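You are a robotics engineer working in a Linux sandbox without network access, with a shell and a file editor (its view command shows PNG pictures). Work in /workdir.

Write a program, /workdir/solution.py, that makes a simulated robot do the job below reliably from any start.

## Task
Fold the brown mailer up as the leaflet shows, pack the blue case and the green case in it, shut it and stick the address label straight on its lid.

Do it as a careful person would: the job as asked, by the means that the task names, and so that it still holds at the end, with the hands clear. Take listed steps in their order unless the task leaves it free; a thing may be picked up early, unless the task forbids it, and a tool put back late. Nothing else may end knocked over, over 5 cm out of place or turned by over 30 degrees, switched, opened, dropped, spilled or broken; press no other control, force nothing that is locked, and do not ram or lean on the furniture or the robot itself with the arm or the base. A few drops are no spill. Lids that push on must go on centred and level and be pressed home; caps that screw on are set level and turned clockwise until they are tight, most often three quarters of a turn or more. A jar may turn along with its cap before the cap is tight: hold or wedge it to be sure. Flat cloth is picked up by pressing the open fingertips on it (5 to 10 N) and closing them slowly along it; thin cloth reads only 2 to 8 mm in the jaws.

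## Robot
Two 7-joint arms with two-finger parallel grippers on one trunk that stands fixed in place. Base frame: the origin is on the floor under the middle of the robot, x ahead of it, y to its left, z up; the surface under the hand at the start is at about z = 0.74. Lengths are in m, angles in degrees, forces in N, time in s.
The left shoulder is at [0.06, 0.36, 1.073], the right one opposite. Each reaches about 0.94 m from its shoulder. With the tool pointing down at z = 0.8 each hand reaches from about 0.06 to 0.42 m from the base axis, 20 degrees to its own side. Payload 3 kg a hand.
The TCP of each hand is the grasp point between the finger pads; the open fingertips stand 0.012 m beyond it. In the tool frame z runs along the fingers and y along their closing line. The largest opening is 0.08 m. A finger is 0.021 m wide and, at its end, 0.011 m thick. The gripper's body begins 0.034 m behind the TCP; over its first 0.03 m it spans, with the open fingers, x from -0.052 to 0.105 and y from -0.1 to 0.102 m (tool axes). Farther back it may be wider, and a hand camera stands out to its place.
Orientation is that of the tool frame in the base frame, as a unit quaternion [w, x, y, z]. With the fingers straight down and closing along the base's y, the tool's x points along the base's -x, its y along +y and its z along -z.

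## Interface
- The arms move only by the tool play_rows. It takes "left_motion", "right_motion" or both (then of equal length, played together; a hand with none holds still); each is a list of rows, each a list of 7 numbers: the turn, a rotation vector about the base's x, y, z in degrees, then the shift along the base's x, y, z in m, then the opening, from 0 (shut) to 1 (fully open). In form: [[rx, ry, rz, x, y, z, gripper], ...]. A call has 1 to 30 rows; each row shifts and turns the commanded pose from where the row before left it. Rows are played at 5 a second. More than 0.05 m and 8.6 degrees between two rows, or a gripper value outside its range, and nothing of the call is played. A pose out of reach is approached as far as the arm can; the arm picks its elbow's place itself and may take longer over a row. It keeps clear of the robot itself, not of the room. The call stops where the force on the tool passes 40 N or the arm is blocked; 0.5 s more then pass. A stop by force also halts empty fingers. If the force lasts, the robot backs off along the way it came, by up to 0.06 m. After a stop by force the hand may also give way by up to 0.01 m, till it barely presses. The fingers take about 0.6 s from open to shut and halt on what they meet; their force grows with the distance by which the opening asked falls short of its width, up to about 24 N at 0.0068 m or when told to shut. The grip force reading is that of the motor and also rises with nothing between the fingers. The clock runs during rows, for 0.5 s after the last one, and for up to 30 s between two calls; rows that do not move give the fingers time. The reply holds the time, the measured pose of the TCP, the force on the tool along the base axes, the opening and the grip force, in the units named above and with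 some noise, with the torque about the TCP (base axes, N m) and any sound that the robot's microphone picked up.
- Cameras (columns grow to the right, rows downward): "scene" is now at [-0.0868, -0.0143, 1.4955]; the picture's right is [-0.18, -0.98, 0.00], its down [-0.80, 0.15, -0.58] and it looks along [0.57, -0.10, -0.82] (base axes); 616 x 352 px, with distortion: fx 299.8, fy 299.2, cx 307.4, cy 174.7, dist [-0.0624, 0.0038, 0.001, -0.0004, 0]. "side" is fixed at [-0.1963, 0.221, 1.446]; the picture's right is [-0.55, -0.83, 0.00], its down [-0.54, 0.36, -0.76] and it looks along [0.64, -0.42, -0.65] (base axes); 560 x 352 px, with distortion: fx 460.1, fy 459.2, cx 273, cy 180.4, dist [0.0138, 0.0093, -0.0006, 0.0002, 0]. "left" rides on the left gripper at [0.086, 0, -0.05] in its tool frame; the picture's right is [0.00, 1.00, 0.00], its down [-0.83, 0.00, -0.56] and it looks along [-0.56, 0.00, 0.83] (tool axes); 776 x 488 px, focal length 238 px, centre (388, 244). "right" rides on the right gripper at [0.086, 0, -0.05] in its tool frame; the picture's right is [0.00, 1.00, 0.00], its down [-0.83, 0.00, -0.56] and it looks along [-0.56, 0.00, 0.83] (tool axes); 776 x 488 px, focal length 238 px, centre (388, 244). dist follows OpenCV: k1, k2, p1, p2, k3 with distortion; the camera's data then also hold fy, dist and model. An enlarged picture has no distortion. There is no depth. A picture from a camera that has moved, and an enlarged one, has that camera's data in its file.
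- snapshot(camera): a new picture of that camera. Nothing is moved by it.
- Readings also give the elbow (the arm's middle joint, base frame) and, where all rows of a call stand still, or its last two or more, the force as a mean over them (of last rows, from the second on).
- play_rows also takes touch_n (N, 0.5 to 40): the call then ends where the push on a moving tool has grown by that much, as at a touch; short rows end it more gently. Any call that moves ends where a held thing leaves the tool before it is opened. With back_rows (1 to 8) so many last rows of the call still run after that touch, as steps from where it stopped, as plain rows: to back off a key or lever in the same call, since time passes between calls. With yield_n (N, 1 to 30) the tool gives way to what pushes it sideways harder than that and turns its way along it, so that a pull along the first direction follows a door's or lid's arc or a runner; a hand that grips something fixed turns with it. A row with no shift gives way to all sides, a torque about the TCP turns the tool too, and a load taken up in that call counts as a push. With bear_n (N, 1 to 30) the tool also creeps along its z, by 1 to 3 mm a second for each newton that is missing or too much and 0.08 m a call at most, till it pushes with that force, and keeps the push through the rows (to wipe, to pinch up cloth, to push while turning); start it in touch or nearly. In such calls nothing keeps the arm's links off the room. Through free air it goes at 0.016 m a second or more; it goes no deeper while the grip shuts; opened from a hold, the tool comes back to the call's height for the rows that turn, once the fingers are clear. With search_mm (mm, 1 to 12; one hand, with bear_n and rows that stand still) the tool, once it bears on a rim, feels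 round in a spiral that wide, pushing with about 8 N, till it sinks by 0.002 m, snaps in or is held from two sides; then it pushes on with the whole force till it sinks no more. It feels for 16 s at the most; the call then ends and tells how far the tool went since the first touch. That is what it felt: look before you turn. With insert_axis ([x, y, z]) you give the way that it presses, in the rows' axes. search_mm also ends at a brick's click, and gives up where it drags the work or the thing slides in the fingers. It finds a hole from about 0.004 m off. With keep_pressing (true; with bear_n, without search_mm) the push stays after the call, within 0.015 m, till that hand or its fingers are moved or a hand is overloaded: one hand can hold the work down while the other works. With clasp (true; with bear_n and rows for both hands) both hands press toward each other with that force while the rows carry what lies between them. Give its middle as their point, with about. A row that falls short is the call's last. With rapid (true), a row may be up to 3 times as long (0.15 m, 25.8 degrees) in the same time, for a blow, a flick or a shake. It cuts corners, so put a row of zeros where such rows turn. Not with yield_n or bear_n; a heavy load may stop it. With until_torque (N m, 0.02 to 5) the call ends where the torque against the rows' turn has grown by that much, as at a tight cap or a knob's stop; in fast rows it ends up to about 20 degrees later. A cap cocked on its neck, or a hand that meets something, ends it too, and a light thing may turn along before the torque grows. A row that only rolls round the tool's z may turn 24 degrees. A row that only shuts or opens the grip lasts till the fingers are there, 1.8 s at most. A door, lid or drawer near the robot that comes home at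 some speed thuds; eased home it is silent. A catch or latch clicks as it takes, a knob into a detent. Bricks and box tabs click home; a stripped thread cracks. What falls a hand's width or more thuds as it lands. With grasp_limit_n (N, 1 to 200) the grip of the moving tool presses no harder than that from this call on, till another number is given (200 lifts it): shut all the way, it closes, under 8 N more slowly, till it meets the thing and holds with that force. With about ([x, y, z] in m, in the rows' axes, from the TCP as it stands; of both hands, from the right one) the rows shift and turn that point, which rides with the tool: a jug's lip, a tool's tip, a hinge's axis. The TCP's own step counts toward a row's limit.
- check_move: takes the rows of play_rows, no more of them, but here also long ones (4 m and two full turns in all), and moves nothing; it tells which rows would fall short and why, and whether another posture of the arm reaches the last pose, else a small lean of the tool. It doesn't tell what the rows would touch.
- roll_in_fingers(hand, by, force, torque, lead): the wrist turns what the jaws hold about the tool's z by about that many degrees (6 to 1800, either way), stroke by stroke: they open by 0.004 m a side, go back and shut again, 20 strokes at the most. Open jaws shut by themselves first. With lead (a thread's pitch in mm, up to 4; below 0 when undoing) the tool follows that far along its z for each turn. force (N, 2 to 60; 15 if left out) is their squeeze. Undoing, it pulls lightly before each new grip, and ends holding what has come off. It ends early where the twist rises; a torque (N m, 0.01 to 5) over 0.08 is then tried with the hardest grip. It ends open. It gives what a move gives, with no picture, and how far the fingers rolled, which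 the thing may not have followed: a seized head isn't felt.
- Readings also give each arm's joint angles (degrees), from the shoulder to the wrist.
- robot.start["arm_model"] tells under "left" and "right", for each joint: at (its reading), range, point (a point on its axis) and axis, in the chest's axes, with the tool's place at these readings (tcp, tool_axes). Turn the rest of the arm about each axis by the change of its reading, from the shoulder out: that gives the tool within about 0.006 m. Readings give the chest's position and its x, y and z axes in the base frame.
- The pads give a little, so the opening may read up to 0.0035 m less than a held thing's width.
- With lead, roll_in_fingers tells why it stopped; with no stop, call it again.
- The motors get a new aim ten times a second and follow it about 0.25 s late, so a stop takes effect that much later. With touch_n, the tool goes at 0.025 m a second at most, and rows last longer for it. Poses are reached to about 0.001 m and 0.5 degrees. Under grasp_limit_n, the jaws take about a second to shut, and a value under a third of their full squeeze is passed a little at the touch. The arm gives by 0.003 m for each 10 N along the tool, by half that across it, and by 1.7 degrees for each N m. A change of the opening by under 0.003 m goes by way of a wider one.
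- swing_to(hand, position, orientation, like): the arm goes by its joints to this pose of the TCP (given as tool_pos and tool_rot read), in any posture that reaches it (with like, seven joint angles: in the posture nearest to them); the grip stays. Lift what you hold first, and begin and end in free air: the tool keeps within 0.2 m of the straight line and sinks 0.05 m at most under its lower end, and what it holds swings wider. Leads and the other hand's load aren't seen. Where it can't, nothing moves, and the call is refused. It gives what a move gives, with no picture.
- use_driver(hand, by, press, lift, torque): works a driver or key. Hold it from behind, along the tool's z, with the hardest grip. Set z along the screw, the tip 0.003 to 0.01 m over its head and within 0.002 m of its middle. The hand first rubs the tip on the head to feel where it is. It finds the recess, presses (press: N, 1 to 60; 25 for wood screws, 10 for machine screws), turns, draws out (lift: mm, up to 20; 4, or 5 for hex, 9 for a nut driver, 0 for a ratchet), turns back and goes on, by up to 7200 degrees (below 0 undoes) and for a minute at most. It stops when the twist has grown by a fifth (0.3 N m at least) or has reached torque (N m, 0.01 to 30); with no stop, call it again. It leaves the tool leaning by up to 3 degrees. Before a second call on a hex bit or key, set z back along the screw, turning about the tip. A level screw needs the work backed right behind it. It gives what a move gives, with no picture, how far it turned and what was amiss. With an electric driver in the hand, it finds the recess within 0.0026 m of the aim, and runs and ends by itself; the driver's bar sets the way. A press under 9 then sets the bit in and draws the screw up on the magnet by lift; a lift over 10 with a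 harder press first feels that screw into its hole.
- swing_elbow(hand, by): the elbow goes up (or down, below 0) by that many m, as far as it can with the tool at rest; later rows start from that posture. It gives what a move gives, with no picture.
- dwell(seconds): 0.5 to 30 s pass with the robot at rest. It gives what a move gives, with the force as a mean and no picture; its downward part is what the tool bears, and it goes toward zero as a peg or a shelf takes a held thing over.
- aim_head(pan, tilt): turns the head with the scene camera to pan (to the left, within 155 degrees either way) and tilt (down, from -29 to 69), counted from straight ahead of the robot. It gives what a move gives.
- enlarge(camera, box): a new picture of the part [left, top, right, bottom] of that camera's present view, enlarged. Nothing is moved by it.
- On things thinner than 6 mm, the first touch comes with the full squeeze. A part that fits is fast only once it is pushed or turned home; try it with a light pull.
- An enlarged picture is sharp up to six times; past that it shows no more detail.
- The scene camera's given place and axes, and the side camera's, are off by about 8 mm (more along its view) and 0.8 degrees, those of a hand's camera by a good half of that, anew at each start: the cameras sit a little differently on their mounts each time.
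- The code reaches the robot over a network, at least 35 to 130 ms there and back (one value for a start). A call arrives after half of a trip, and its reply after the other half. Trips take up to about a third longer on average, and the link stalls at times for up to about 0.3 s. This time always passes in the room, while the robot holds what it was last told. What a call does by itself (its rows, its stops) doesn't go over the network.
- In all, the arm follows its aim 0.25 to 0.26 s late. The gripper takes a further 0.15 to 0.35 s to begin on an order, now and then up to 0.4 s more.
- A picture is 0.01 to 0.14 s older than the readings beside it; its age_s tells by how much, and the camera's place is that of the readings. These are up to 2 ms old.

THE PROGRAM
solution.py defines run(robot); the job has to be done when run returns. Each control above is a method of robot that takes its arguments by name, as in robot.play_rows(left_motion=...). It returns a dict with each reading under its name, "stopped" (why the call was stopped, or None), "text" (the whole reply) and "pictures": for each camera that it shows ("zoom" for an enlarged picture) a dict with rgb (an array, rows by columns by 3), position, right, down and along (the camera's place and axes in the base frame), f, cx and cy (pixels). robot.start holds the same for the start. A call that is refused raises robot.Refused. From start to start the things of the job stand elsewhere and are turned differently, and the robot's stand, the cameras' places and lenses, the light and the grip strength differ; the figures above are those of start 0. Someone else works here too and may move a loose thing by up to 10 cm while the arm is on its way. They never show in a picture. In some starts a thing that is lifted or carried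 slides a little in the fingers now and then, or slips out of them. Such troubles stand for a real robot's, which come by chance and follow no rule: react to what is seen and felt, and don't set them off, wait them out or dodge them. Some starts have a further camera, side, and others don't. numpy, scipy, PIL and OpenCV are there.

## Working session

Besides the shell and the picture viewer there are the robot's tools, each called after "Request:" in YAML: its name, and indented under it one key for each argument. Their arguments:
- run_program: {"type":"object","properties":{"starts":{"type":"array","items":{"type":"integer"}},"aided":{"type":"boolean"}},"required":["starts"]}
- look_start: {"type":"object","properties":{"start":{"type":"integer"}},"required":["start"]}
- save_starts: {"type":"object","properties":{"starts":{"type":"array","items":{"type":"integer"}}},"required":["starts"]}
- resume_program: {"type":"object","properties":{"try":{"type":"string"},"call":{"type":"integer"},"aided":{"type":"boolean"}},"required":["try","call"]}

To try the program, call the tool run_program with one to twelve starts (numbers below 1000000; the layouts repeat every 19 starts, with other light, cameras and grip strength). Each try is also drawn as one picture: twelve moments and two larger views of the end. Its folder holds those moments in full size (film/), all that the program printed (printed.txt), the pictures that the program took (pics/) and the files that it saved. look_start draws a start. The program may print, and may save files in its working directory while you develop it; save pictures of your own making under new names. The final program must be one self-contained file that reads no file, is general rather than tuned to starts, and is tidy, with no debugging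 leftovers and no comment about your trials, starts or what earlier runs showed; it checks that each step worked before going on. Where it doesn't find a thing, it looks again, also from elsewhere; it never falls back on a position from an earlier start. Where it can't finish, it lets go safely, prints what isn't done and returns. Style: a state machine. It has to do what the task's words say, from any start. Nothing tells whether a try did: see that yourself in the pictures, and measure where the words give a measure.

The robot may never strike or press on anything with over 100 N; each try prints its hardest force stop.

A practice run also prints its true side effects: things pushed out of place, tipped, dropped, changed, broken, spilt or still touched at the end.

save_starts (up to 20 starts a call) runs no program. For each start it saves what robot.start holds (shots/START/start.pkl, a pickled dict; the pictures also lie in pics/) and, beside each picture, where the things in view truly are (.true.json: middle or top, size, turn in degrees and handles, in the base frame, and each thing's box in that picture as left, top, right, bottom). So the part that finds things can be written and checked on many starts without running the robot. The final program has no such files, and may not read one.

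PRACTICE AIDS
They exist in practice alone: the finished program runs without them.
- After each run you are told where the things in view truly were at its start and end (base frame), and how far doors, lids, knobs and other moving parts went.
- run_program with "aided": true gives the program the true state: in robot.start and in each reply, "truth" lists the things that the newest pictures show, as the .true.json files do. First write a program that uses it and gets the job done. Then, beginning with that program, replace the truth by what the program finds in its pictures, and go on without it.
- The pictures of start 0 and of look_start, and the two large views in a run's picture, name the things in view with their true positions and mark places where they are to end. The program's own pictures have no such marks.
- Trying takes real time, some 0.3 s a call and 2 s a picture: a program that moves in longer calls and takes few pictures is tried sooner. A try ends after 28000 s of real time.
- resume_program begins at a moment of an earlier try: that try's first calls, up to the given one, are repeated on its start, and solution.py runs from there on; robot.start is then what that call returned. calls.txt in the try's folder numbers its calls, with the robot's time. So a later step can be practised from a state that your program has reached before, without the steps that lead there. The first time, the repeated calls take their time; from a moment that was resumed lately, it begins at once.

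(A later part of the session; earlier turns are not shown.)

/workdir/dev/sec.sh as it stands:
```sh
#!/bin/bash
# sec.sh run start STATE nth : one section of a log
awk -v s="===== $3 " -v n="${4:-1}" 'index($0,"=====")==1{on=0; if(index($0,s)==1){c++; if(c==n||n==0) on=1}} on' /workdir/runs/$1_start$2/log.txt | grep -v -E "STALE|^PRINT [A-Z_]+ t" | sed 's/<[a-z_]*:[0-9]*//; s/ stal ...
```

View /tmp/m.png

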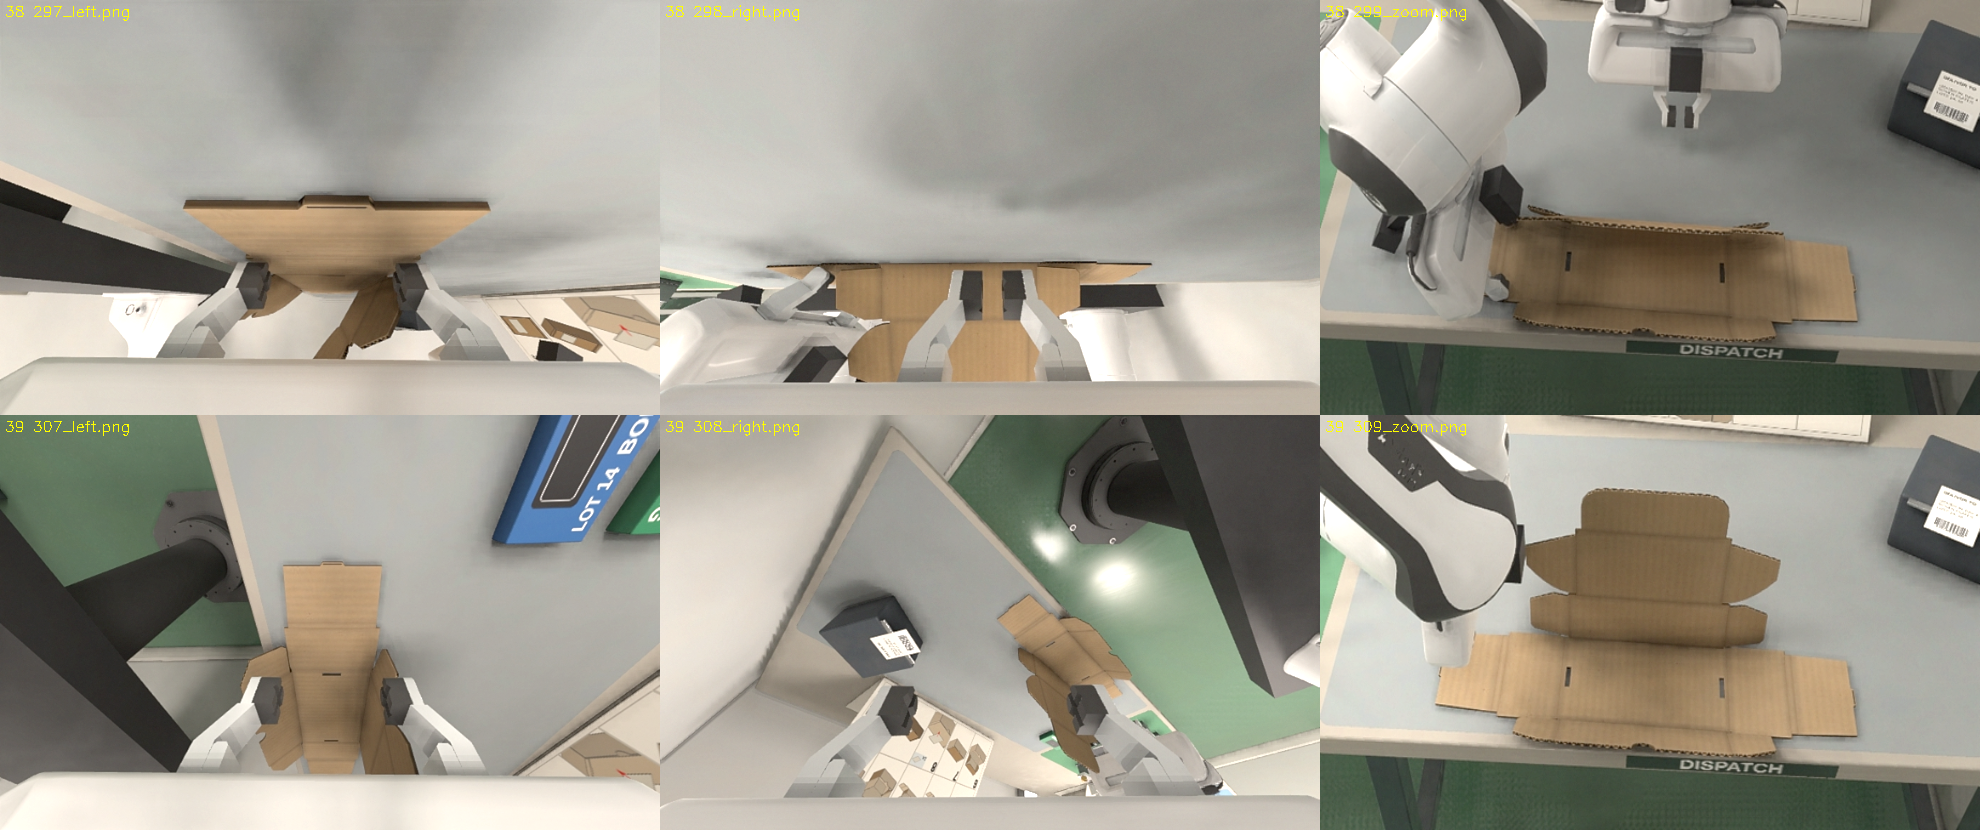

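```bash
cd /workdir/dev; ./sec.sh 066 10 PACK 0 210
```

```text
===== PACK call 544
   find_case 71 #546 m0.83 cpu0.3 ('blue',) [635.3 236.7] 89.7 err [ 1.3 -1.3] -0.3 z8 tilt0
   find_case 72 #548 m0.83 cpu0.4 ('blue',) [635.4 236.7] 90.0 err [ 1.4 -1.3] 0.0 z8 tilt0
549 t742 rise:1008 L p[-61 -10 251] F[0 0 0] w71.4
550 t746 swing:233 L p[-271  159  253] F[0 1 0] w71.4 q[ -2  12  15 115  -4  53 -75]
   find_case 73 #552 m0.93 cpu0.4 ('blue',) [634.9 236.9] 90.0 err [ 0.9 -1.1] -0.0 z8 tilt0
553 t748 take_case:1300 L p[-271  159  253] F[-1  1 -1] w71.4
   find_case 74 #555 m0.93 cpu0.4 ('blue',) [634.9 236.9] 89.9 err [ 0.9 -1.1] -0.1 z8 tilt0
556 t750 take_case:1301 L p[-270  159  124] F[0 1 1] w71.4
   find_case 75 #558 m0.92 cpu0.3 ('blue',) [634.3 237.9] 89.9 err [ 0.3 -0.1] -0.1 z8 tilt0
559 t751 take_case:1303 L p[-271  159   44] F[1 0 1] w71.4
560 t752 take_case:1304 L p[-272  158   15] F[1 0 0] w71.4
561 t754 take_case:1305 L p[-273  158   15] F[0 0 0] w51.5
562 t756 carry:1309 L p[-273  160   43] F[0 0 0] w51.5
563 t760 carry:1309 L p[  0 -63  98] F[0 0 0] w51.5
   look 76 #566 m0.73 cpu0.3 @484 -39 -88.0 fw=86 bw=86 lid=3 tuck=46 lfe=93 lbe=95 low=89 lwt=95 liw=85 llw=-2 rfe=92 rbe=89 row=90 rwt=95 riw=85 rlw=-3
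567 t764 carry:1309 L p[ 0  2 83] F[0 0 3] w51.5
568 t765 pack_case:1332 L p[ 1  0 65] F[ 0 -1  1] w51.5
569 t766 pack_case:1333 L p[ 1  0 65] F[ 0 -1  2] w56.9
570 t769 pack_case:1334 L p[ -1 -57 142] F[0 1 0] w56.9
   share_in_box 77 #573 m0.93 cpu0.3 @484 -39 -88.3 fw=86 bw=84 lid=-13 tuck=45 lfe=93 lbe=95 low=89 lwt=95 liw=85 llw=-2 rfe=92 rbe=89 row=90 rwt=95 riw=85 rlw=-4 blue 0.96 {(0, 3, 11, 0, 0), (-273, 239, 8, -2
   find_case 78 #578 m0.00/0.00 cpu4.4 LOST
PRINT Trouble packing the cases: the green case is not in sight
579 t776 draw_off:1041 L p[ -1 -58 143] F[0 0 0] w65.3
580 t778 draw_off:1041 L p[  0 -65 192] F[1 0 0] w65.3
581 t779 draw_off:1041 L p[ -1 -67 222] F[0 1 0] w65.3
582 t780 rise:1008 L p[  1 -66 252] F[ 0  0 -1] w79.9
583 t783 swing:233 L p[-443  -91  281] F[0 0 0] w79.9 q[-17 -39  10 162   7  57 -58]
584 t784 let_go:1077 R p[124 -22 101] F[0 1 0] w45.6
585 t786 rise:1008 R p[123 -21 252] F[0 1 0] w79.5
586 t789 swing:233 R p[ 358 -114  283] F[0 0 0] w79.5 q[-17 -39  10 162   7  57 -58]
587 t791 turn_head:741
   look 79 #591 m0.86 cpu0.6 @483 -40 -88.4 fw=86 bw=85 lid=-15 tuck=45 lfe=93 lbe=95 low=91 lwt=95 liw=85 llw=-2 rfe=92 rbe=89 row=89 rwt=95 riw=85 rlw=-2
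===== PACK call 591
592 t793 rise:1008 R p[ 358 -112  283] F[1 1 0] w45.7
593 t796 swing:233 R p[ 78  -9 253] F[0 0 0] w45.7 q[ -2  -4  15 149  96  62  34]
   look 80 #596 m0.81 cpu0.2 @483 -40 -88.5 fw=87 bw=85 lid=-14 tuck=45 lfe=93 lbe=95 low=90 lwt=95 liw=85 llw=-2 rfe=92 rbe=89 row=90 rwt=95 riw=85 rlw=-2 TRUE tuck:-4.6
597 t798 hold:1065 R p[116 -15 254] F[ 0 -1  0] w45.7
598 t799 hold:1066 R p[114 -13 101] F[ 0 -1  0] w45.7
   look 81 #601 m0.87 cpu0.4 @483 -40 -88.4 fw=86 bw=85 lid=-15 tuck=45 lfe=93 lbe=95 low=91 lwt=95 liw=85 rfe=92 rbe=89 row=90 rwt=95 riw=85 TRUE tuck:-4.6
602 t801 hold:1068 R p[80 -9 89] F[1 1 1] w45.7
603 t802 land:1045 R p[79 -9 75] F[ 0  1 -1] w45.7
604 t804 bear:985 R p[79 -7 74] F[1 0 4] w45.7
605 t805 bear:985 R p[79 -7 73] F[ 1 -2 13] w45.8
606 t807 bear:985 R p[79 -7 73] F[ 1 -4 25] w46.1
   share_in_box 82 #609 m0.90/0.90 cpu0.5 @482 -36 -86.6 fw=86 bw=85 lid=-14 tuck=44 lfe=93 lbe=95 low=91 lwt=95 liw=85 rfe=92 rbe=89 row=90 rwt=95 riw=85 TRUE tuck:-4.6 green 0.00 {(0, 4, 11, 1, 0), (-263, 248
   find_case 83 #611 m0.72 cpu0.4 ('green',) [715.6 240.8] 90.1 err [ 0.6 -0.2] 0.1 z8 tilt0
   find_case 84 #613 m0.71 cpu0.3 ('green',) [715.6 240.5] 89.8 err [ 0.6 -0.5] -0.2 z8 tilt0
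614 t811 rise:1008 L p[-440  -78  282] F[0 0 0] w72.2
615 t815 swing:233 L p[-261  249  251] F[0 0 0] w72.2 q[ -2  25  14  96  -7  59 -75]
   find_case 85 #617 m0.76 cpu0.4 ('green',) [716.2 240.6] 89.9 err [ 1.2 -0.4] -0.1 z8 tilt0
618 t816 take_case:1300 L p[-262  249  251] F[ 0  0 -1] w72.2
   find_case 86 #620 m0.79 cpu0.2 ('green',) [716.2 240.5] 89.8 err [ 1.2 -0.5] -0.2 z8 tilt0
621 t818 take_case:1301 L p[-263  250  122] F[0 0 1] w72.2
   find_case 87 #623 m0.83 cpu0.2 ('green',) [715.2 241.3] 89.8 err [0.2 0.3] -0.2 z8 tilt0
624 t820 take_case:1303 L p[-263  249   42] F[ 1 -1  0] w72.2
625 t821 take_case:1304 L p[-263  250   15] F[0 0 0] w72.2
626 t822 take_case:1305 L p[-262  248   15] F[ 1  0 -1] w51.7
627 t824 carry:1309 L p[-262  248   43] F[0 0 0] w52.5
628 t825 carry:1309 L p[-263  249   75] F[1 1 1] w0.0 q[  0  41  12 100 -12  40 -72] R p[ 83 -10  73] F[ 1 -3 24] w45.8 q[  0  28  11 140 103  62   9] left joints allow a turn about the tool's z of: [160.0, -23
PRINT Trouble packing the cases: the left hand was stopped: stopped in row 3 (left hand): the held thing left the tool
629 t826 draw_off:1041 L p[-263  249   72] F[-1 -1  0] w8.2
630 t828 draw_off:1041 L p[-264  248  122] F[0 0 0] w8.2
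631 t829 draw_off:1041 L p[-264  248  153] F[-1 -1  0] w8.2
===== PACK call 631
   share_in_box 88 #634 m0.90 cpu0.3 @483 -36 -86.4 fw=86 bw=85 lid=-15 tuck=44 lfe=93 lbe=95 low=91 lwt=95 liw=85 rfe=92 rbe=89 row=90 rwt=95 riw=85 TRUE tuck:-4.6 green -0.95 {(-262, 250, 8, -4, 0), (-1, 3, 1
   find_case 89 #636 m0.83 cpu0.3 ('green',) [717.5 241.6] 90.0 err [1.5 0.6] -0.0 z8 tilt0
   find_case 90 #638 m0.83 cpu0.2 ('green',) [717.5 241.6] 90.0 err [1.5 0.6] -0.0 z8 tilt0
639 t834 rise:1008 L p[-262  251  249] F[ 0 -1  0] w72.1
640 t835 swing:233 L p[-262  252  253] F[ 0  1 -1] w72.1 q[ -3  26  15  96  -8  60 -75]
   find_case 91 #642 m0.76 cpu0.3 ('green',) [717.4 241.2] 90.0 err [1.4 0.2] 0.0 z8 tilt0
643 t836 take_case:1300 L p[-262  252  252] F[0 0 0] w72.1
   find_case 92 #645 m0.76 cpu0.4 ('green',) [717.7 241.1] 90.1 err [1.7 0.1] 0.1 z8 tilt0
646 t838 take_case:1301 L p[-262  253  123] F[0 0 1] w72.1
   find_case 93 #648 m0.84 cpu0.3 ('green',) [716.5 241.2] 90.0 err [0.5 0.2] 0.0 z8 tilt0
649 t840 take_case:1303 L p[-263  252   43] F[ 0  0 -1] w72.1
650 t841 take_case:1304 L p[-261  250   16] F[1 0 0] w72.1
651 t843 take_case:1305 L p[-261  250   16] F[0 1 0] w51.7
652 t844 carry:1309 L p[-262  250   43] F[ 1  0 -2] w51.7
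653 t849 carry:1309 L p[ -1 -63  98] F[0 0 0] w51.7
   look 94 #656 m0.76 cpu0.2 @484 -36 -86.6 fw=85 bw=86 lid=-16 tuck=44 lfe=93 lbe=95 low=90 lwt=95 liw=85 rfe=92 rbe=89 row=91 rwt=95 riw=85 TRUE lwt:90.3
657 t853 carry:1309 L p[ 0  1 83] F[0 1 3] w51.7
658 t854 pack_case:1332 L p[ 0 -1 65] F[0 0 2] w51.7
659 t856 pack_case:1333 L p[ 0 -1 64] F[ 0 -1  1] w57.2
660 t858 pack_case:1334 L p[ -1 -58 143] F[0 2 0] w57.2
   share_in_box 95 #663 m0.93 cpu0.3 @483 -35 -86.5 fw=86 bw=86 lid=-17 tuck=44 lfe=93 lbe=95 low=91 lwt=95 liw=85 rfe=92 rbe=89 row=91 rwt=95 riw=85 TRUE lwt:90.3 green 0.95 {(1, 4, 27, -1, 0), (0, 4, 11, 0, 0
```

```bash
cd /workdir/dev; for k in 9 1 15 17; do ./sec.sh 066 $k ARRANGE 1 250 | tail -7; done; ./sec.sh 066 4 FRONT_FLAP 0 230 | tail -48
```

```text
PRINT Trouble drawing the blank's front wall over the bench's edge: the left hand was stopped: out of reach
81 t113 draw_off:1041 L p[-28 140 253] F[0 0 0] w8.0
82 t115 draw_off:1041 L p[-26 140 300] F[0 0 0] w8.0
83 t116 draw_off:1041 L p[-27 138 331] F[0 0 0] w8.0
84 t118 draw_off:1041 R p[ 28 -72 108] F[0 0 1] w8.2
85 t119 draw_off:1041 R p[ 28 -72 156] F[ 0  0 -1] w8.2
86 t123 draw_off:1041 R p[ 28 -72 186] F[1 0 0] w8.2
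PRINT Trouble drawing the blank's front wall over the bench's edge: the left hand was stopped: out of reach
81 t104 draw_off:1041 L p[  5 136 222] F[ 0  0 -1] w7.9
82 t106 draw_off:1041 L p[  5 134 273] F[0 0 0] w7.9
83 t107 draw_off:1041 L p[  5 134 302] F[0 0 0] w7.9
84 t109 draw_off:1041 R p[ -8 -76 107] F[ 0  0 -1] w8.1
85 t111 draw_off:1041 R p[ -9 -75 156] F[0 0 1] w8.1
86 t112 draw_off:1041 R p[ -9 -75 186] F[0 0 0] w8.1
PRINT Trouble drawing the blank's front wall over the bench's edge: the left hand was stopped: out of reach
105 t139 draw_off:1041 L p[ 89 104 254] F[1 0 0] w7.7
106 t141 draw_off:1041 L p[ 88 104 303] F[ 0  0 -1] w7.7
107 t142 draw_off:1041 L p[ 87 105 329] F[-1  1 -1] w7.7
108 t144 draw_off:1041 R p[-79 -39 106] F[0 0 1] w8.0
109 t146 draw_off:1041 R p[-76 -40 157] F[ 0 -1  1] w8.0
110 t148 draw_off:1041 R p[-76 -39 185] F[ 0  0 -1] w8.0
PRINT Trouble drawing the blank's front wall over the bench's edge: the left hand was stopped: out of reach
90 t109 draw_off:1041 L p[ 12 136 215] F[0 0 0] w8.1
91 t111 draw_off:1041 L p[  9 135 265] F[1 0 0] w8.1
92 t112 draw_off:1041 L p[  8 137 295] F[0 0 0] w8.1
93 t114 draw_off:1041 R p[-10 -73 105] F[1 0 0] w8.3
94 t116 draw_off:1041 R p[-10 -73 154] F[0 1 0] w8.3
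95 t117 draw_off:1041 R p[-11 -75 184] F[0 0 0] w8.3
   look 16 #83 m0.97 cpu0.3 @287 -42 -89.7  TRUE e[ 0.7 -2.1  0.3]
84 t105 hold:1065 R p[ 96  50 254] F[0 0 0] w76.4 q[   5  -37   28  166   61   50 -103]
85 t107 hold:1066 R p[97 50 69] F[0 0 0] w76.4
   look 17 #88 m0.98 cpu0.4 @287 -42 -89.7  TRUE e[ 0.6 -2.1  0.3]
89 t108 hold:1068 R p[76 51 34] F[ 0 -1  0] w76.4
90 t110 land:1045 R p[77 49 21] F[-1  0  1] w76.4
91 t112 bear:985 R p[76 51 19] F[ 0 -1  3] w76.4
92 t113 bear:985 R p[76 51 18] F[ 0 -1 15] w76.5
93 t115 bear:985 R p[76 51 18] F[-1 -3 22] w76.5
94 t116 rise:1008 L p[-380  145  280] F[ 0 -1  0] w59.8
95 t120 swing:233 L p[-58 -82 253] F[1 0 0] w59.8 q[ 61 -25   7 158  -1  46 -21]
96 t122 travel:1019 L p[-61 -83  62] F[-1  0  0] w59.8
   look 18 #99 m0.95 cpu0.2 @286 -41 -89.6  TRUE e[ 0.  -2.6  0.4]
100 t123 raise_flap:1106 L p[-59 -82  32] F[-1  0  1] w59.8
101 t124 land:1045 L p[-59 -82  19] F[ 1  0 -1] w59.8
102 t125 bear:985 L p[-60 -81  17] F[0 0 0] w59.8 left hand out of reach, approached as far as the arm can: row 2 (row 2: the arm would meet the robot's body; short by 0.0 m and 0.0 degrees)
PRINT Trouble raising the front wall: the left hand was stopped: out of reach
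103 t127 draw_off:1041 L p[-60 -82  17] F[1 0 0] w67.6
104 t128 draw_off:1041 L p[-61 -86  67] F[ 0  1 -1] w67.6
105 t130 draw_off:1041 L p[-61 -86  95] F[0 0 0] w67.6
===== FRONT_FLAP call 105
106 t131 approach:1024 L p[-59 -82  61] F[-1  0  0] w59.9
   look 19 #109 m0.95 cpu0.2 @287 -41 -89.8  TRUE e[ 0.1 -1.9  0.2]
110 t132 raise_flap:1106 L p[-60 -82  32] F[ 0 -1  0] w59.9
111 t134 land:1045 L p[-58 -82  18] F[0 0 0] w59.9
112 t135 bear:985 L p[-60 -83  17] F[0 0 0] w59.9 left hand out of reach, approached as far as the arm can: row 2 (row 2: the arm would meet the robot's body; short by 0.0 m and 0.0 degrees)
PRINT Trouble raising the front wall: the left hand was stopped: out of reach
113 t136 draw_off:1041 L p[-60 -83  17] F[ 0 -1  0] w67.6
114 t138 draw_off:1041 L p[-60 -86  66] F[0 0 0] w67.6
115 t139 draw_off:1041 L p[-60 -85  97] F[0 0 0] w67.6
===== FRONT_FLAP call 115
116 t141 approach:1024 L p[-59 -80  59] F[0 0 0] w59.7
   look 20 #119 m0.95 cpu0.4 @286 -41 -89.6  TRUE e[-0.2 -2.7  0.4]
120 t142 raise_flap:1106 L p[-59 -81  32] F[-1  1  0] w59.7
121 t144 land:1045 L p[-59 -81  18] F[1 0 0] w59.7
122 t146 bear:985 L p[-59 -81  13] F[-1  1  4] w60.0
123 t147 raise_flap:1110 L p[-59 -80  13] F[0 0 0] w59.8
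124 t149 bear:985 L p[-59 -73  12] F[0 0 0] w59.8
125 t151 bear:985 L p[-59 -70  13] F[-1 -3  0] w60.6
126 t153 bear:985 L p[-59 -70  13] F[-2 -3  1] w60.6
127 t154 bear:985 L p[-59 -70  13] F[-2 -3  6] w60.4
128 t156 bear:985 L p[-59 -70  13] F[ 0 -5  3] w60.4
129 t159 raise_flap:1127 L p[-61 -67  38] F[-1 -5 -2] w61.5
130 t161 raise_flap:1127 L p[-60 -60  51] F[-3 -8 -1] w61.8
131 t163 raise_flap:1127 L p[-60 -43  63] F[-1 -3 -1] w60.5
132 t164 raise_flap:1132 L p[-59 -22  69] F[ 0 -1 -1] w59.8
133 t165 raise_flap:1133 L p[-59 -58  86] F[ 0  0 -1] w59.8
   look 21 #136 m0.96/0.96 cpu0.6 @293 -38 -92.1 fw=23
```

```bash
cd /workdir/dev; ./sec.sh 066 4 PLACE 0 170 | grep -E "look|drag:15[5-9]|stop|PRINT|====" | head -70; cat consts.py | cut -c1-900 | tail -1; cat kin.py
```

```text
===== PLACE call 136
   look 22 #139 m0.95 cpu0.3 @293 -38 -92.1 fw=24
   look 23 #150 m0.92 cpu0.3 @293 -40 -91.9 fw=24
155 t190 drag:1551 R p[ 21  11 107] F[0 0 0] w0.2
   look 24 #158 m0.92 cpu0.2 @293 -39 -91.9 fw=25
   look 25 #162 m0.93 cpu0.3 @292 -38 -91.8 fw=26 TRUE e[-0.4 -1.8  0.2]
167 t199 drag:1551 R p[ 25  12 106] F[-1 -1  0] w0.2
   look 26 #170 m0.93 cpu0.3 @294 -35 -91.9 fw=25
   look 27 #174 m0.92 cpu0.4 @294 -35 -91.9 fw=26
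179 t208 drag:1551 R p[ 24  13 106] F[ 1  0 -1] w0.2
   look 28 #182 m0.93 cpu0.4 @295 -33 -91.9 fw=25
   look 29 #186 m0.93 cpu0.3 @295 -34 -91.9 fw=25 TRUE e[-0.4 -2.   0.1]
191 t217 drag:1551 R p[ 21  11 107] F[ 0 -1  0] w0.2
   look 30 #194 m0.92 cpu0.2 @297 -31 -91.9 fw=25
   look 31 #198 m0.93 cpu0.3 @297 -31 -91.9 fw=25
203 t227 drag:1551 R p[ 22  12 104] F[-2 -1  0] w0.2
   look 32 #206 m0.92 cpu0.3 @301 -26 -91.9 fw=25
   look 33 #210 m0.93 cpu0.4 @301 -26 -91.9 fw=25
215 t236 drag:1551 R p[ 24  12 105] F[0 0 0] w0.2
   look 34 #218 m0.92 cpu0.2 @301 -24 -91.9 fw=26 TRUE e[-1.1 -2.   0.1]
   look 35 #222 m0.92 cpu0.4 @301 -24 -91.9 fw=26 TRUE e[-1.2 -2.1  0.1]
227 t246 drag:1551 R p[ 18  13 105] F[ 0 -1  0] w0.2
   look 36 #230 m0.92 cpu0.3 @309 -15 -91.9 fw=25
   look 37 #234 m0.92 cpu0.3 @309 -15 -91.9 fw=24
239 t255 drag:1551 R p[ 23  12 104] F[ 0 -1  0] w0.2
   look 38 #242 m0.93 cpu0.4 @312 -12 -91.9 fw=25 TRUE e[ 0.1 -2.   0.1]
   look 39 #246 m0.92 cpu0.4 @312 -12 -92.0 fw=25 TRUE e[-0.2 -2.   0. ]
251 t264 drag:1551 R p[ 21  12 105] F[0 1 0] w0.2
   look 40 #254 m0.93 cpu0.2 @314 -8 -91.8 fw=25 TRUE e[-0.5 -1.7  0.2]
   look 41 #258 m0.93 cpu0.3 @314 -8 -91.8 fw=25 TRUE e[-0.5 -1.7  0.2]
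263 t273 drag:1551 R p[ 23  10 106] F[ 0  1 -1] w0.2
   look 42 #266 m0.93 cpu0.3 @316 -7 -91.8 fw=25 TRUE e[-0.3 -1.7  0.2]
PRINT Trouble pushing the blank to its place: the blank does not come to its place
===== PLACE call 272
   look 43 #275 m0.94 cpu0.3 @316 -7 -91.9 fw=25 TRUE e[ 0.1 -1.6  0.1]
   look 44 #281 m0.93 cpu0.3 @316 -7 -91.9 fw=26 TRUE e[-0.1 -2.4  0.1]
286 t294 drag:1551 R p[ 23  13 104] F[0 1 1] w0.0
   look 45 #289 m0.92 cpu0.4 @318 -3 -91.8 fw=26 TRUE e[-1.1 -2.4  0.2]
   look 46 #293 m0.92 cpu0.3 @319 -4 -91.8 fw=24
298 t303 drag:1551 R p[ 19   7 104] F[-1  0 -1] w0.0
   look 47 #301 m0.92 cpu0.2 @319 -3 -91.8 fw=25 TRUE e[-0.4 -2.   0.2]
   look 48 #308 m0.88 cpu0.4 @319 -1 -91.8 fw=25 TRUE e[-1.5 -1.6  0.2]
314 t327 drag:1551 L p[-114   41  104] F[0 0 0] w0.3 R p[ 96  41 104] F[0 0 0] w0.0
   look 49 #317 m0.88 cpu0.4 @368 48 -90.4 fw=24
MODEL={'left': {'at': [20.43, -3.72, 5.09, 125.94, 0.39, 57.77, 25.32], 'range': [[-164.0, 164.0], [-99.0, 99.0], [-164.0, 164.0], [6.0, 174.0], [-164.0, 164.0], [-33.0, 179.0], [-209.0, 119.0]], 'point': [[0.06, 0.36, 0.0], [0.06, 0.36, 0.0], [0.0408, 0.3672, 0.3153], [0.1151, 0.3317, 0.3207], [0.4483, 0.1735, 0.1856], [0.4483, 0.1735, 0.1856], [0.5278, 0.1359, 0.0786]], 'axis': [[0.0, 0.0, -1.0], [0.3491, 0.9371, 0.0], [0.0608, -0.0227, -0.9979], [0.4307, 0.9025, 0.0058], [-0.7647, 0.3615, 0.5334], [0.4274, 0.9041, 0.0], [0.0, 0.0, 1.0]], 'slides': [False, False, False, False, False, False, False], 'tcp': [0.5278, 0.1359, -0.0214], 'tool_axes': [[-1.0, -0.0003, 0.0], [-0.0003, 1.0, 0.0], [0.0, 0.0, -1.0]]}, 'right': {'at': [3.0, -0.87, 0.99, 130.07, 0.02, 50.8, 3.96], 'range': [[-164.0, 164.0], [-99.0, 99.0], [-164.0, 164.0], [6.0, 174.0], [-164.0, 164.0], [-33.0, 179.0], [-209.0, 119.


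class Arm:
    """Kinematics of one arm, used to choose postures with the elbow up, off the joints' limits and off the wall."""

    EASY = np.radians([0, 0, 15, 110, 0, 70, -45])
    WEIGHTS = vec(0.15, 0.1, 0.3, 0, 0.2, 0.1, 0.1)
    MARGINS = np.radians([25, 25, 25, 15, 25, 25, 25])
    WALL_MARGIN = 0.06

    def __init__(self, hand, model, reply):
        self.wall = -np.inf
        chest, axes = np.array(reply["chest position"]), np.array(reply["chest axes"]).T
        self.at = np.radians(model["at"])
        self.low, self.high = np.radians(model["range"]).T
        self.points = chest + np.array(model["point"]) @ axes.T
        self.axes = np.array([unit(axes @ axis) for axis in model["axis"]])
        self.tcp = chest + axes @ model["tcp"]
        self.tool = Rotation.from_matrix(axes @ np.array(model["tool_axes"]).T).as_matrix()
        self.cover(1 if hand == "right" else -1)

    def cover(self, side):
        """Covers the arm with balls; each is moved by the joints before its link."""
        points, axes = self.points, self.axes
        wrist = points[5] - axes[5] * ((points[5] - points[4]) @ axes[5])
        forearm = axes[4] * np.sign(axes[4] @ (wrist - points[3]))
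        bulge = axes[5] * side

        def tool(*at):
            return self.tcp + self.tool @ at

        rods = [(2, points[1], points[2], 0.06), (3, points[3] - 0.06 * axes[3], points[3] + 0.06 * axes[3], 0.06),
                (4, wrist - 0.33 * forearm, wrist - 0.2 * forearm, 0.06), (5, wrist - 0.2 * forearm + 0.07 * bulge, wrist + 0.085 * bulge, 0.045),
                (5, wrist + 0.06 * bulge, wrist, 0.052), (6, wrist, tool(0, 0, -0.21), 0.052), (7, tool(0, 0, -0.25), tool(0, 0, -0.13), 0.045),
                (7, tool(0, -0.078, -0.07), tool(0, 0.078, -0.07), 0.035), (7, tool(-0.038, 0, -0.065), tool(0.095, 0, -0.067), 0.02)]
        self.links = np.repeat([link for link, *_ in rods], 7)
        self.centres = np.vstack([np.linspace(a, b, 7) for _, a, b, _ in rods])
        self.radii = np.repeat([radius for *_, radius in rods], 7)

    def chain(self, q):
        """The tool's pose, the balls' centres, and the joints' points and axes at these angles."""
        turns, shifts = [np.eye(3)], [np.zeros(3)]
        for point, step in zip(self.points, Rotation.from_rotvec(self.axes * (q - self.at)[:, None]).as_matrix()):
            shifts.append(shifts[-1] + turns[-1] @ (point - step @ point))
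            turns.append(turns[-1] @ step)
        turns, shifts = np.array(turns), np.array(shifts)
        return (Pose(turns[7] @ self.tcp + shifts[7], turns[7] @ self.tool, 0),
                np.einsum("nij,nj->ni", turns[self.links], self.centres) + shifts[self.links],
                np.einsum("nij,nj->ni", turns[:7], self.points) + shifts[:7], np.einsum("nij,nj->ni", turns[:7], self.axes))

    def balls(self, q):
        return self.chain(q)[1]

    def discomfort(self, q, balls):
        """How far a posture is from the easy one, and how near to the joints' limits and to the wall."""
        return (self.WEIGHTS * (q - self.EASY), 3 * np.maximum(0, self.MARGINS - np.minimum(q - self.low, self.high - q)),
                15 * np.maximum(0, self.wall + self.WALL_MARGIN + self.radii - balls[:, 1]) * (self.links < 7))

    def strain(self, q):
        return np.sum(np.concatenate(self.discomfort(q, self.balls(q))) ** 2)

    def solve(self, pose, seed):
        """A comfortable posture near `seed` that reaches the pose, or None."""
        moved = np.arange(7) < self.links[:, None]

        def residuals(q):
            tool, balls, _, _ = self.chain(q)
            return np.concatenate([(tool.p - pose.p) * 300, np.radians(turn_between(pose.R, tool.R)) * 60, [q[2] - seed[2]], *self.discomfort(q, balls)])

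        def slopes(q):
            tool, balls, points, axes = self.chain(q)
            _, crowded, walled = self.discomfort(q, balls)
            sideways = np.cross(axes, balls[:, None] - points)[..., 1] * moved * (walled > 0)[:, None]
            return np.vstack([np.cross(axes, tool.p - points).T * 300, axes.T * 60, np.eye(7)[2], np.diag(self.WEIGHTS),
                              3 * np.diag((crowded > 0) * np.sign(2 * q - self.low - self.high)), -15 * sideways])

        fit = least_squares(residuals, np.clip(seed, self.low + 0.07, self.high - 0.07), slopes,
                            bounds=(self.low + 0.06, self.high - 0.06), max_nfev=40, ftol=1e-3)
        return fit.x if np.linalg.norm(fit.fun[:6]) < 0.5 else None

    def follow(self, q, path):
        """The postures on the way from pose to pose with the least motion, or None if the arm can't follow."""
        way = [q]
        for pose in path:
            for _ in range(60):
                tool, _, points, axes = self.chain(way[-1])
                error = np.r_[pose.p - tool.p, np.radians(turn_between(tool.R, pose.R)) / 4]
                size = np.linalg.norm(error)
                if size < 2 * MM:
                    break
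                slopes = np.vstack([np.cross(axes, tool.p - points).T, axes.T / 4])
                way.append(np.clip(way[-1] + np.linalg.pinv(slopes) @ error * min(1, 0.025 / size), self.low + 0.05, self.high - 0.05))
            else:
                return None
        return way

    def postures(self, path):
        """The postures in which to begin a path, each after the worst strain on the way, the best first."""
        found = []
        for key in {1, len(path) // 2, len(path) - 1} if len(path) > 1 else {0}:
            for elbow, twist, roll in ((0, 0, -140), (-10, 0, -45), (30, 0, -45), (0, 0, 60), (10, 110, -45), (10, -70, -140)):
                q = self.solve(path[key], np.radians([20, 20, elbow, 110, twist, 55, roll]))
                before = q is not None and self.follow(q, path[:key][::-1])
                after = before and self.follow(q, path[key + 1:])
                if after:
                    found.append((max(self.strain(passed) for passed in before + after), before[-1]))
        return sorted(found, key=lambda posture: posture[0])

    def effort(self, path):
        return min((strain for strain, _ in self.postures(path)), default=np.inf)

    def wall_gap(self, q):
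        return ((self.balls(q)[:, 1] - self.radii).min() - self.wall) / MM

    def gap(self, q, other, other_q):
        """The least distance to the other arm, in mm."""
        return (np.linalg.norm(self.balls(q)[:, None] - other.balls(other_q), axis=2) - self.radii[:, None] - other.radii).min() / MM
```

```bash
cd /workdir/dev; ./sec.sh 066 4 PLACE 1 230 | sed -n 8,26p; ./sec.sh 066 4 TUCK_FLAP 0 150 | head -64; grep -o "LAYOUTS.*" consts.py | cut -c1-1200
```

```text
145 t179 rise:1008 R p[297 148 281] F[1 0 0] w0.2
146 t181 swing:233 R p[ 24  12 253] F[0 0 0] w0.2 q[ 18 -26  33 154  18  50 -53]
147 t182 travel:1019 R p[ 24  13 105] F[0 0 0] w0.2
   look 23 #150 m0.92 cpu0.3 @293 -40 -91.9 fw=24
151 t184 drag:1542 R p[23 12 31] F[0 0 0] w0.2
152 t186 drag:1543 R p[20 13 17] F[1 0 0] w0.2
153 t187 drag:1544 R p[21 12 14] F[ 1 -1  3] w0.2
154 t188 drag:1546 L p[-384  126  282] F[0 0 0] w79.9 q[ -8 -28  11 154   6  54 -47] R p[20 13 14] F[ 0 -1  0] w0.2 q[ 26  23  15 152 -44   8  -6] right joints allow a turn about the tool's z of: [210.0, -220.0] stops so far: 1, t
155 t190 drag:1551 R p[ 21  11 107] F[0 0 0] w0.2
   look 24 #158 m0.92 cpu0.2 @293 -39 -91.9 fw=25
159 t191 approach:1024 R p[ 23  11 108] F[0 1 0] w0.2
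   look 25 #162 m0.93 cpu0.3 @292 -38 -91.8 fw=26 TRUE e[-0.4 -1.8  0.2]
163 t193 drag:1542 R p[23 13 33] F[1 0 0] w0.2
164 t194 drag:1543 R p[26 13 19] F[ 0  0 -1] w0.2
165 t196 drag:1544 R p[24 12 15] F[1 0 4] w0.3
166 t198 drag:1546 L p[-381  127  282] F[1 0 0] w79.9 q[ -8 -28  11 154   6  54 -47] R p[20 15 15] F[-1  0  1] w0.2 q[ 21  24  19 151 -49  10  -3] right joints allow a turn about the tool's z of: [210.0, -220.0] stops so far: 2, t
167 t199 drag:1551 R p[ 25  12 106] F[-1 -1  0] w0.2
   look 26 #170 m0.93 cpu0.3 @294 -35 -91.9 fw=25
171 t200 approach:1024 R p[ 24  11 106] F[0 0 0] w0.2
===== TUCK_FLAP call 317
318 t330 rise:1008 L p[-110   34  251] F[ 0 -1  0] w80.2
319 t332 swing:233 L p[-292   60  282] F[-1  0  0] w80.2 q[ -7 -28  10 154   6  54 -46]
320 t335 rise:1008 R p[104  35 251] F[0 0 0] w76.0
321 t337 swing:233 R p[ 77  51 252] F[ 1 -1  0] w76.0 q[ 11 -10  28 146  54  34 -93]
   look 50 #324 m0.96 cpu0.2 @368 47 -90.5 fw=24
325 t338 hold:1065 R p[ 95  50 252] F[0 0 0] w76.0
326 t340 hold:1066 R p[98 51 69] F[0 0 0] w76.0
   look 51 #329 m0.95 cpu0.3 @368 47 -90.5 fw=24
330 t341 hold:1068 R p[78 49 36] F[1 0 1] w76.0
331 t343 land:1045 R p[77 51 22] F[0 1 1] w76.0
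332 t344 bear:985 R p[77 51 18] F[0 0 4] w76.0
333 t346 bear:985 R p[77 51 18] F[ 0  0 12] w76.1
334 t347 bear:985 R p[77 51 18] F[ 1 -3 24] w76.1
335 t348 rise:1008 L p[-293   60  282] F[-1  0 -1] w59.8
336 t351 swing:233 L p[-31 220 253] F[ 1 -1 -1] w59.8 q[ 12  16  17 110  -3  59 -60]
337 t354 travel:1019 L p[-31 220  59] F[0 0 0] w59.8
   look 52 #340 m0.97 cpu0.2 @367 48 -90.5 fw=24 TRUE e[-0.8 -1.8  0.5]
341 t355 raise_flap:1106 L p[-32 220  30] F[0 0 0] w59.8
342 t357 land:1045 L p[-31 220  18] F[1 1 1] w59.8
343 t359 bear:985 L p[-31 220  15] F[-2 -2  4] w59.5
344 t360 raise_flap:1110 L p[-31 220  15] F[-1  0  0] w60.2
345 t362 bear:985 L p[-32 215  15] F[-1  3  0] w60.7
346 t364 bear:985 L p[-33 214  16] F[0 3 0] w60.7
347 t365 bear:985 L p[-32 215  14] F[0 4 3] w60.9
348 t367 bear:985 L p[-32 215  14] F[1 4 3] w60.9
349 t370 raise_flap:1127 L p[-34 211  36] F[-2  6  0] w61.4
350 t372 raise_flap:1127 L p[-32 199  50] F[ 0 -1  0] w60.2
351 t374 raise_flap:1127 L p[-32 178  48] F[0 0 0] w60.2
352 t375 raise_flap:1130 L p[-33 194  73] F[1 0 0] w60.2
   look 53 #355 m0.96 cpu0.3 @366 48 -89.7 fw=24
356 t376 approach:1024 L p[-33 219  60] F[1 0 0] w60.2
   look 54 #359 m0.96 cpu0.2 @366 47 -89.8 fw=24
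360 t377 raise_flap:1106 L p[-33 219  30] F[0 0 0] w60.2
361 t379 land:1045 L p[-32 220  18] F[1 0 0] w60.2
362 t381 bear:985 L p[-32 220  14] F[-1 -3  4] w59.2
363 t382 raise_flap:1110 L p[-32 220  14] F[0 1 0] w59.9
364 t384 bear:985 L p[-33 215  16] F[-2  4  1] w61.2
365 t386 bear:985 L p[-33 215  16] F[-1  5  0] w61.2
366 t387 bear:985 L p[-32 215  14] F[-2  4  3] w60.6
367 t389 bear:985 L p[-32 214  14] F[-1  6  3] w61.3
368 t392 raise_flap:1127 L p[-33 211  36] F[-3  8  1] w61.7
369 t394 raise_flap:1127 L p[-34 206  54] F[-2 10  2] w62.6
370 t396 raise_flap:1127 L p[-33 192  64] F[-1  0 -1] w60.3
371 t398 raise_flap:1132 L p[-32 174  68] F[0 0 0] w60.3
372 t399 raise_flap:1133 L p[-34 207  86] F[ 0 -1  0] w60.3
   look 55 #375 m0.97 cpu0.3 @365 47 -89.2 fw=23
PRINT Trouble raising the tuck flap: the tuck flap did not stay up
376 t400 draw_off:1041 L p[-32 208  86] F[1 0 0] w67.9
377 t402 draw_off:1041 L p[-29 210 138] F[ 1  0 -1] w67.9
378 t404 draw_off:1041 L p[-29 210 166] F[0 0 0] w67.9
===== TUCK_FLAP call 378
379 t405 approach:1024 L p[-31 220  60] F[-1  0  0] w60.0
   look 56 #382 m0.97 cpu0.4 @365 48 -89.4 fw=24
383 t406 raise_flap:1106 L p[-30 219  35] F[0 1 0] w60.0
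384 t408 land:1045 L p[-30 219  18] F[0 0 0] w60.0
385 t410 bear:985 L p[-30 218  15] F[0 1 2] w59.9
386 t411 raise_flap:1110 L p[-30 218  15] F[ 0 -2  2] w59.6
387 t413 bear:985 L p[-31 215  15] F[0 3 2] w60.1
388 t415 bear:985 L p[-31 215  15] F[0 4 1] w61.0
389 t416 bear:985 L p[-31 215  15] F[0 1 5] w60.4
390 t418 bear:985 L p[-31 215  15] F[-1  3  4] w60.5
391 t421 raise_flap:1127 L p[-30 212  36] F[-1  5  0] w61.1
392 t423 raise_flap:1127 L p[-34 202  51] F[0 0 0] w59.8
LAYOUTS=[(0.268,-0.562,0.456,-0.49),(0.42,-0.518,0.675,-0.398),(0.368,-0.514,0.571,-0.422),(0.324,-0.514,0.498,-0.437),(0.224,-0.514,0.513,-0.339),(0.32,-0.566,0.416,-0.479),(0.524,-0.514,0.797,-0.39),(0.372,-0.562,0.434,-0.477),(0.424,-0.562,0.65,-0.473),(0.268,-0.614,0.549,-0.439),(0.42,-0.514,0.64,-0.358),(0.428,-0.514,0.561,-0.444),(0.42,-0.514,0.625,-0.434),(0.472,-0.562,0.661,-0.47),(0.276,-0.566,0.551,-0.466),(0.32,-0.614,0.603,-0.527),(0.424,-0.514,0.496,-0.402),(0.424,-0.518,0.515,-0.418),(0.416,-0.518,0.629,-0.439)]
```

```bash
cd /workdir/dev; for k in 9 1 15 17; do ./sec.sh 066 $k ARRANGE 1 330 | grep -B4 "out of reach," | cut -c1-330; echo; done; ./sec.sh 066 4 RIGHT_EARS 1 420 | tail -12
```

```text
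   look 15 #76 m0.96 cpu0.3 @430 -140 22.8 
77 t107 approach:1024 R p[ 28 -73 108] F[ 0  0 -1] w0.0
78 t108 rise:1008 L p[187 442 282] F[ 0 -1  0] w0.0
79 t111 swing:233 L p[ -5 194 252] F[0 0 0] w0.0 q[ 19 -15  29 146   9  48 -49]
80 t112 swing:234 L p[-28 140 253] F[-1  0 -1] w0.0 left hand out of reach, approached as far as the arm can: row 2 (row 2: the arm would meet the other arm; short by 0.01 m and 0.0 degrees)

76 t97 approach:1024 R p[ -8 -76 107] F[0 1 0] w0.1
77 t99 rise:1008 L p[186 392 281] F[0 0 0] w0.0
78 t101 swing:233 L p[ 55 185 251] F[1 0 1] w0.0 q[ 18  -4  14 135   1  48 -59]
79 t102 swing:234 L p[  5 135 252] F[-1  0  0] w0.0
80 t103 travel:1019 L p[  5 136 223] F[0 0 0] w0.0 left hand out of reach, approached as far as the arm can: row 1 (row 1: the arm would meet the other arm; short by 0.008 m and 0.0 degrees)

   look 19 #100 m0.96 cpu0.3 @491 -145 84.9 
101 t131 approach:1024 R p[-79 -40 106] F[ 0 -1 -1] w0.1
102 t133 rise:1008 L p[477 104 281] F[0 0 0] w0.1
103 t136 swing:233 L p[144 111 254] F[0 0 0] w0.1 q[ 16  -6  31 137   4  48 -46]
104 t137 swing:234 L p[ 90 104 253] F[ 0  1 -1] w0.1 left hand out of reach, approached as far as the arm can: row 2 (row 2: the arm would meet the other arm; short by 0.013 m and 0.0 degrees)

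85 t100 travel:1019 R p[-10 -73 106] F[0 1 0] w0.1
86 t103 rise:1008 L p[248 182 257] F[-1  1  1] w0.0
87 t105 swing:233 L p[ 63 184 253] F[1 0 0] w0.0 q[ 21   0   9 131   0  49 -60]
88 t106 swing:234 L p[ 13 133 252] F[1 0 1] w0.0
89 t108 travel:1019 L p[ 12 136 215] F[0 0 0] w0.0 left hand out of reach, approached as far as the arm can: row 2 (row 2: the arm would meet the other arm; short by 0.037 m and 0.0 degrees)

602 t696 fold_ear:1224 R p[ 125 -114   41] F[0 0 0] w46.0
603 t700 fold_ear:1225 R p[ 76 -65  42] F[2 1 0] w46.1
604 t703 fold_ear:1226 R p[ 76 -50  42] F[-1  1 -1] w7.8
605 t705 fold_ear:1227 R p[101 -40  40] F[ 0 -1 -1] w52.2
606 t706 fold_ear:1228 R p[160 -40  67] F[-1  0  0] w52.2
   look 81 #609 m0.97 cpu0.3 @459 41 -95.1 fw=82 bw=77 lid=4 lfe=-12 lbe=-16 rfe=92 rbe=-14
610 t708 approach:1024 R p[165   6  59] F[0 0 0] w46.1
611 t709 fold_ear:1221 L p[-144   -1   18] F[-1  0  3] w68.0 q[ -10   28   29  141   63   18 -142] R p[165  68  58] F[0 0 0] w46.1 q[  2  31   9 133  96  60  17] right joints allow a turn about the tool's z of: [100.0, -220.0] stops so far: 13, the hardest at 40 N stopped in row 3 (right hand): the force on the tool passed its limit at 40 N 
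PRINT Trouble folding the right ears in: the right hand was stopped: stopped in row 3 (right hand): the force on the tool passed its limit at 40 N 
612 t711 draw_off:1041 R p[165  68  58] F[0 0 0] w54.0
613 t712 draw_off:1041 R p[203  63  80] F[-12  -3   5] w54.0
614 t714 draw_off:1041 R p[210  66 108] F[1 0 0] w54.0
```

```bash
cd /workdir/dev; grep -E "^(154|166) " /workdir/runs/066_start4/log.txt | cut -c200-800; grep -h "stopped in" /workdir/runs/06[3-6]_start*/log.txt | grep -v PRINT | sed -E 's/^[0-9]+ t[0-9]+ ([a-z_]+):.*stopped in row [0-9]+ (\([a-z]+ hand\))?:? *(.{50}).*/\1 \2 \3/' | sort | uniq -c | sort -rn | head -30; grep -E "survey" /workdir/runs/066_start4/log.txt | cut -c1-200; grep -n "q\[" /workdir/runs/066_start4/log.txt | grep -E "drag" | cut -c1-190 | head -12
```

```text
l's z of: [210.0, -220.0] stops so far: 1, the hardest at 40 N stopped in row 3 (right hand): the force on the tool passed its limit at 40 N (the readings are from after the stop); the commanded pose is now the measured one
l's z of: [210.0, -220.0] stops so far: 2, the hardest at 40 N stopped in row 5 (right hand): the force on the tool passed its limit at 40 N (the readings are from after the stop); the commanded pose is now the measured one
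     38 drag (right hand) the force on the tool passed its limit at 40 N (th
     12 travel (left hand) the arm was blocked (hand on something outside); t
     12 pinch_tuck (right hand) the held thing left the tool; the commanded pose i
     10 travel (right hand) the force on the tool passed its limit at 40 N (th
     10 latch_side (right hand) the held thing left the tool; the commanded pose i
      9 latch_side (left hand) the held thing left the tool; the commanded pose i
      6 carry (left hand) the held thing left the tool; the commanded pose i
      2 tuck_in (right hand) the force on the tool passed its limit at 40 N (th
      2 tip_lid (right hand) the force on the tool passed its limit at 40 N (th
      2 take_case (left hand) the force on the tool passed its limit at 40 N (th
      2 roll_side (right hand) the force on the tool passed its limit at 46 N (th
      2 let_go (right hand) the held thing left the tool; the commanded pose i
      2 bear (left hand) the force on the tool passed its limit at 40 N (th
      1 tuck_in (right hand) the held thing left the tool; the commanded pose i
      1 tuck_in (right hand) the force on the tool passed its limit at 44 N (th
      1 travel (left hand) the force on the tool passed its limit at 40 N (th
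      1 tip_lid (right hand) the held thing left the tool; the commanded pose i
      1 tip_lid (right hand) the force on the tool passed its limit at 56 N (th
      1 tip_lid (right hand) the force on the tool passed its limit at 44 N (th
      1 take_case (left hand) the force on the tool passed its limit at 62 N (th
      1 take_case (left hand) the force on the tool passed its limit at 55 N (th
      1 roll_side (right hand) the force on the tool passed its limit at 44 N (th
      1 roll_side (right hand) the force on the tool passed its limit at 41 N (th
      1 roll_side (right hand) the force on the tool passed its limit at 40 N (th
      1 fold_ear (right hand) the held thing left the tool; the commanded pose i
      1 fold_ear (right hand) the force on the tool passed its limit at 40 N (th
      1 fold_ear (left hand) the held thing left the tool; the commanded pose i
      1 fold_ear (left hand) the force on the tool passed its limit at 40 N (th
      1 draw (left hand) the force on the tool passed its limit at 40 N (th
      1 drag (left hand) the force on the tool passed its limit at 40 N (th
   survey 0 #7 m0.91/0.67/0.87 cpu12.0 @341 -51 -112.5  TRUE e[-2.  -2.3  0.5] mat [ 216. -510.]
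60:73 t93 drag:1551<arrange:1764 L p[-107   -7  102] F[0 1 0] w0.0 R p[ 95  43 103] F[ 0 -1  0] w0.1 q[  3  -3  37 165   5  17 -55]
133:154 t188 drag:1546<arrange:1760 L p[-384  126  282] F[0 0 0] w79.9 q[ -8 -28  11 154   6  54 -47] R p[20 13 14] F[ 0 -1  0] w0.2 q[ 26  23  15 152 -44   8  -6] right joints allow a turn 
141:166 t198 drag:1546<arrange:1760 L p[-381  127  282] F[1 0 0] w79.9 q[ -8 -28  11 154   6  54 -47] R p[20 15 15] F[-1  0  1] w0.2 q[ 21  24  19 151 -49  10  -3] right joints allow a turn 
149:178 t207 drag:1546<arrange:1760 L p[-378  125  282] F[0 0 0] w79.9 q[ -8 -28  11 154   6  54 -47] R p[22 13 15] F[ 0 -1  2] w0.2 q[ 19  24  21 150 -51  11  -1] right joints allow a turn 
157:190 t216 drag:1546<arrange:1760 L p[-377  124  282] F[1 0 1] w79.9 q[ -8 -28  11 154   6  54 -47] R p[18 15 15] F[0 0 0] w0.2 q[ 18  25  23 150 -52  12  -1] right joints allow a turn abo
165:202 t225 drag:1546<arrange:1760 L p[-374  122  282] F[1 0 0] w79.9 q[ -8 -28  11 154   6  54 -47] R p[16 17 16] F[ 0 -1  1] w0.2 q[ 16  26  24 148 -52  13  -1] right joints allow a turn 
173:214 t235 drag:1546<arrange:1760 L p[-369  119  282] F[-1  0 -1] w79.9 q[ -8 -28  11 154   6  54 -47] R p[17 15 14] F[ 2 -1  5] w0.2 q[ 16  26  24 148 -52  13  -1] right joints allow a tu
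181:226 t244 drag:1546<arrange:1760 L p[-367  118  282] F[-1  0  0] w79.9 q[ -8 -28  11 154   6  54 -47] R p[12 23 15] F[-1  0  1] w0.2 q[ 15  27  26 146 -51  15  -2] right joints allow a tu
189:238 t254 drag:1546<arrange:1760 L p[-358  110  282] F[0 0 0] w79.9 q[ -8 -28  11 154   6  54 -47] R p[18 15 14] F[1 0 1] w0.2 q[ 16  27  26 145 -50  15  -2] right joints allow a turn abo
197:250 t263 drag:1546<arrange:1760 L p[-355  108  282] F[0 0 0] w79.9 q[ -8 -28  11 154   6  54 -47] R p[17 17 15] F[1 0 1] w0.2 q[ 16  28  26 145 -51  15  -2] right joints allow a turn abo
205:262 t272 drag:1546<arrange:1760 L p[-351  106  282] F[ 0 -1  0] w79.9 q[ -8 -28  11 154   6  54 -47] R p[19 14 16] F[0 1 1] w0.2 q[ 16  28  26 145 -50  15  -2] right joints allow a turn 
225:285 t293 drag:1546<arrange:1760 L p[-350  104  282] F[0 0 0] w79.9 q[ -7 -28  10 154   6  54 -46] R p[19 16 16] F[1 0 0] w0.0 q[ 15  28  27 144 -50  16  -2] right joints allow a turn abo
```

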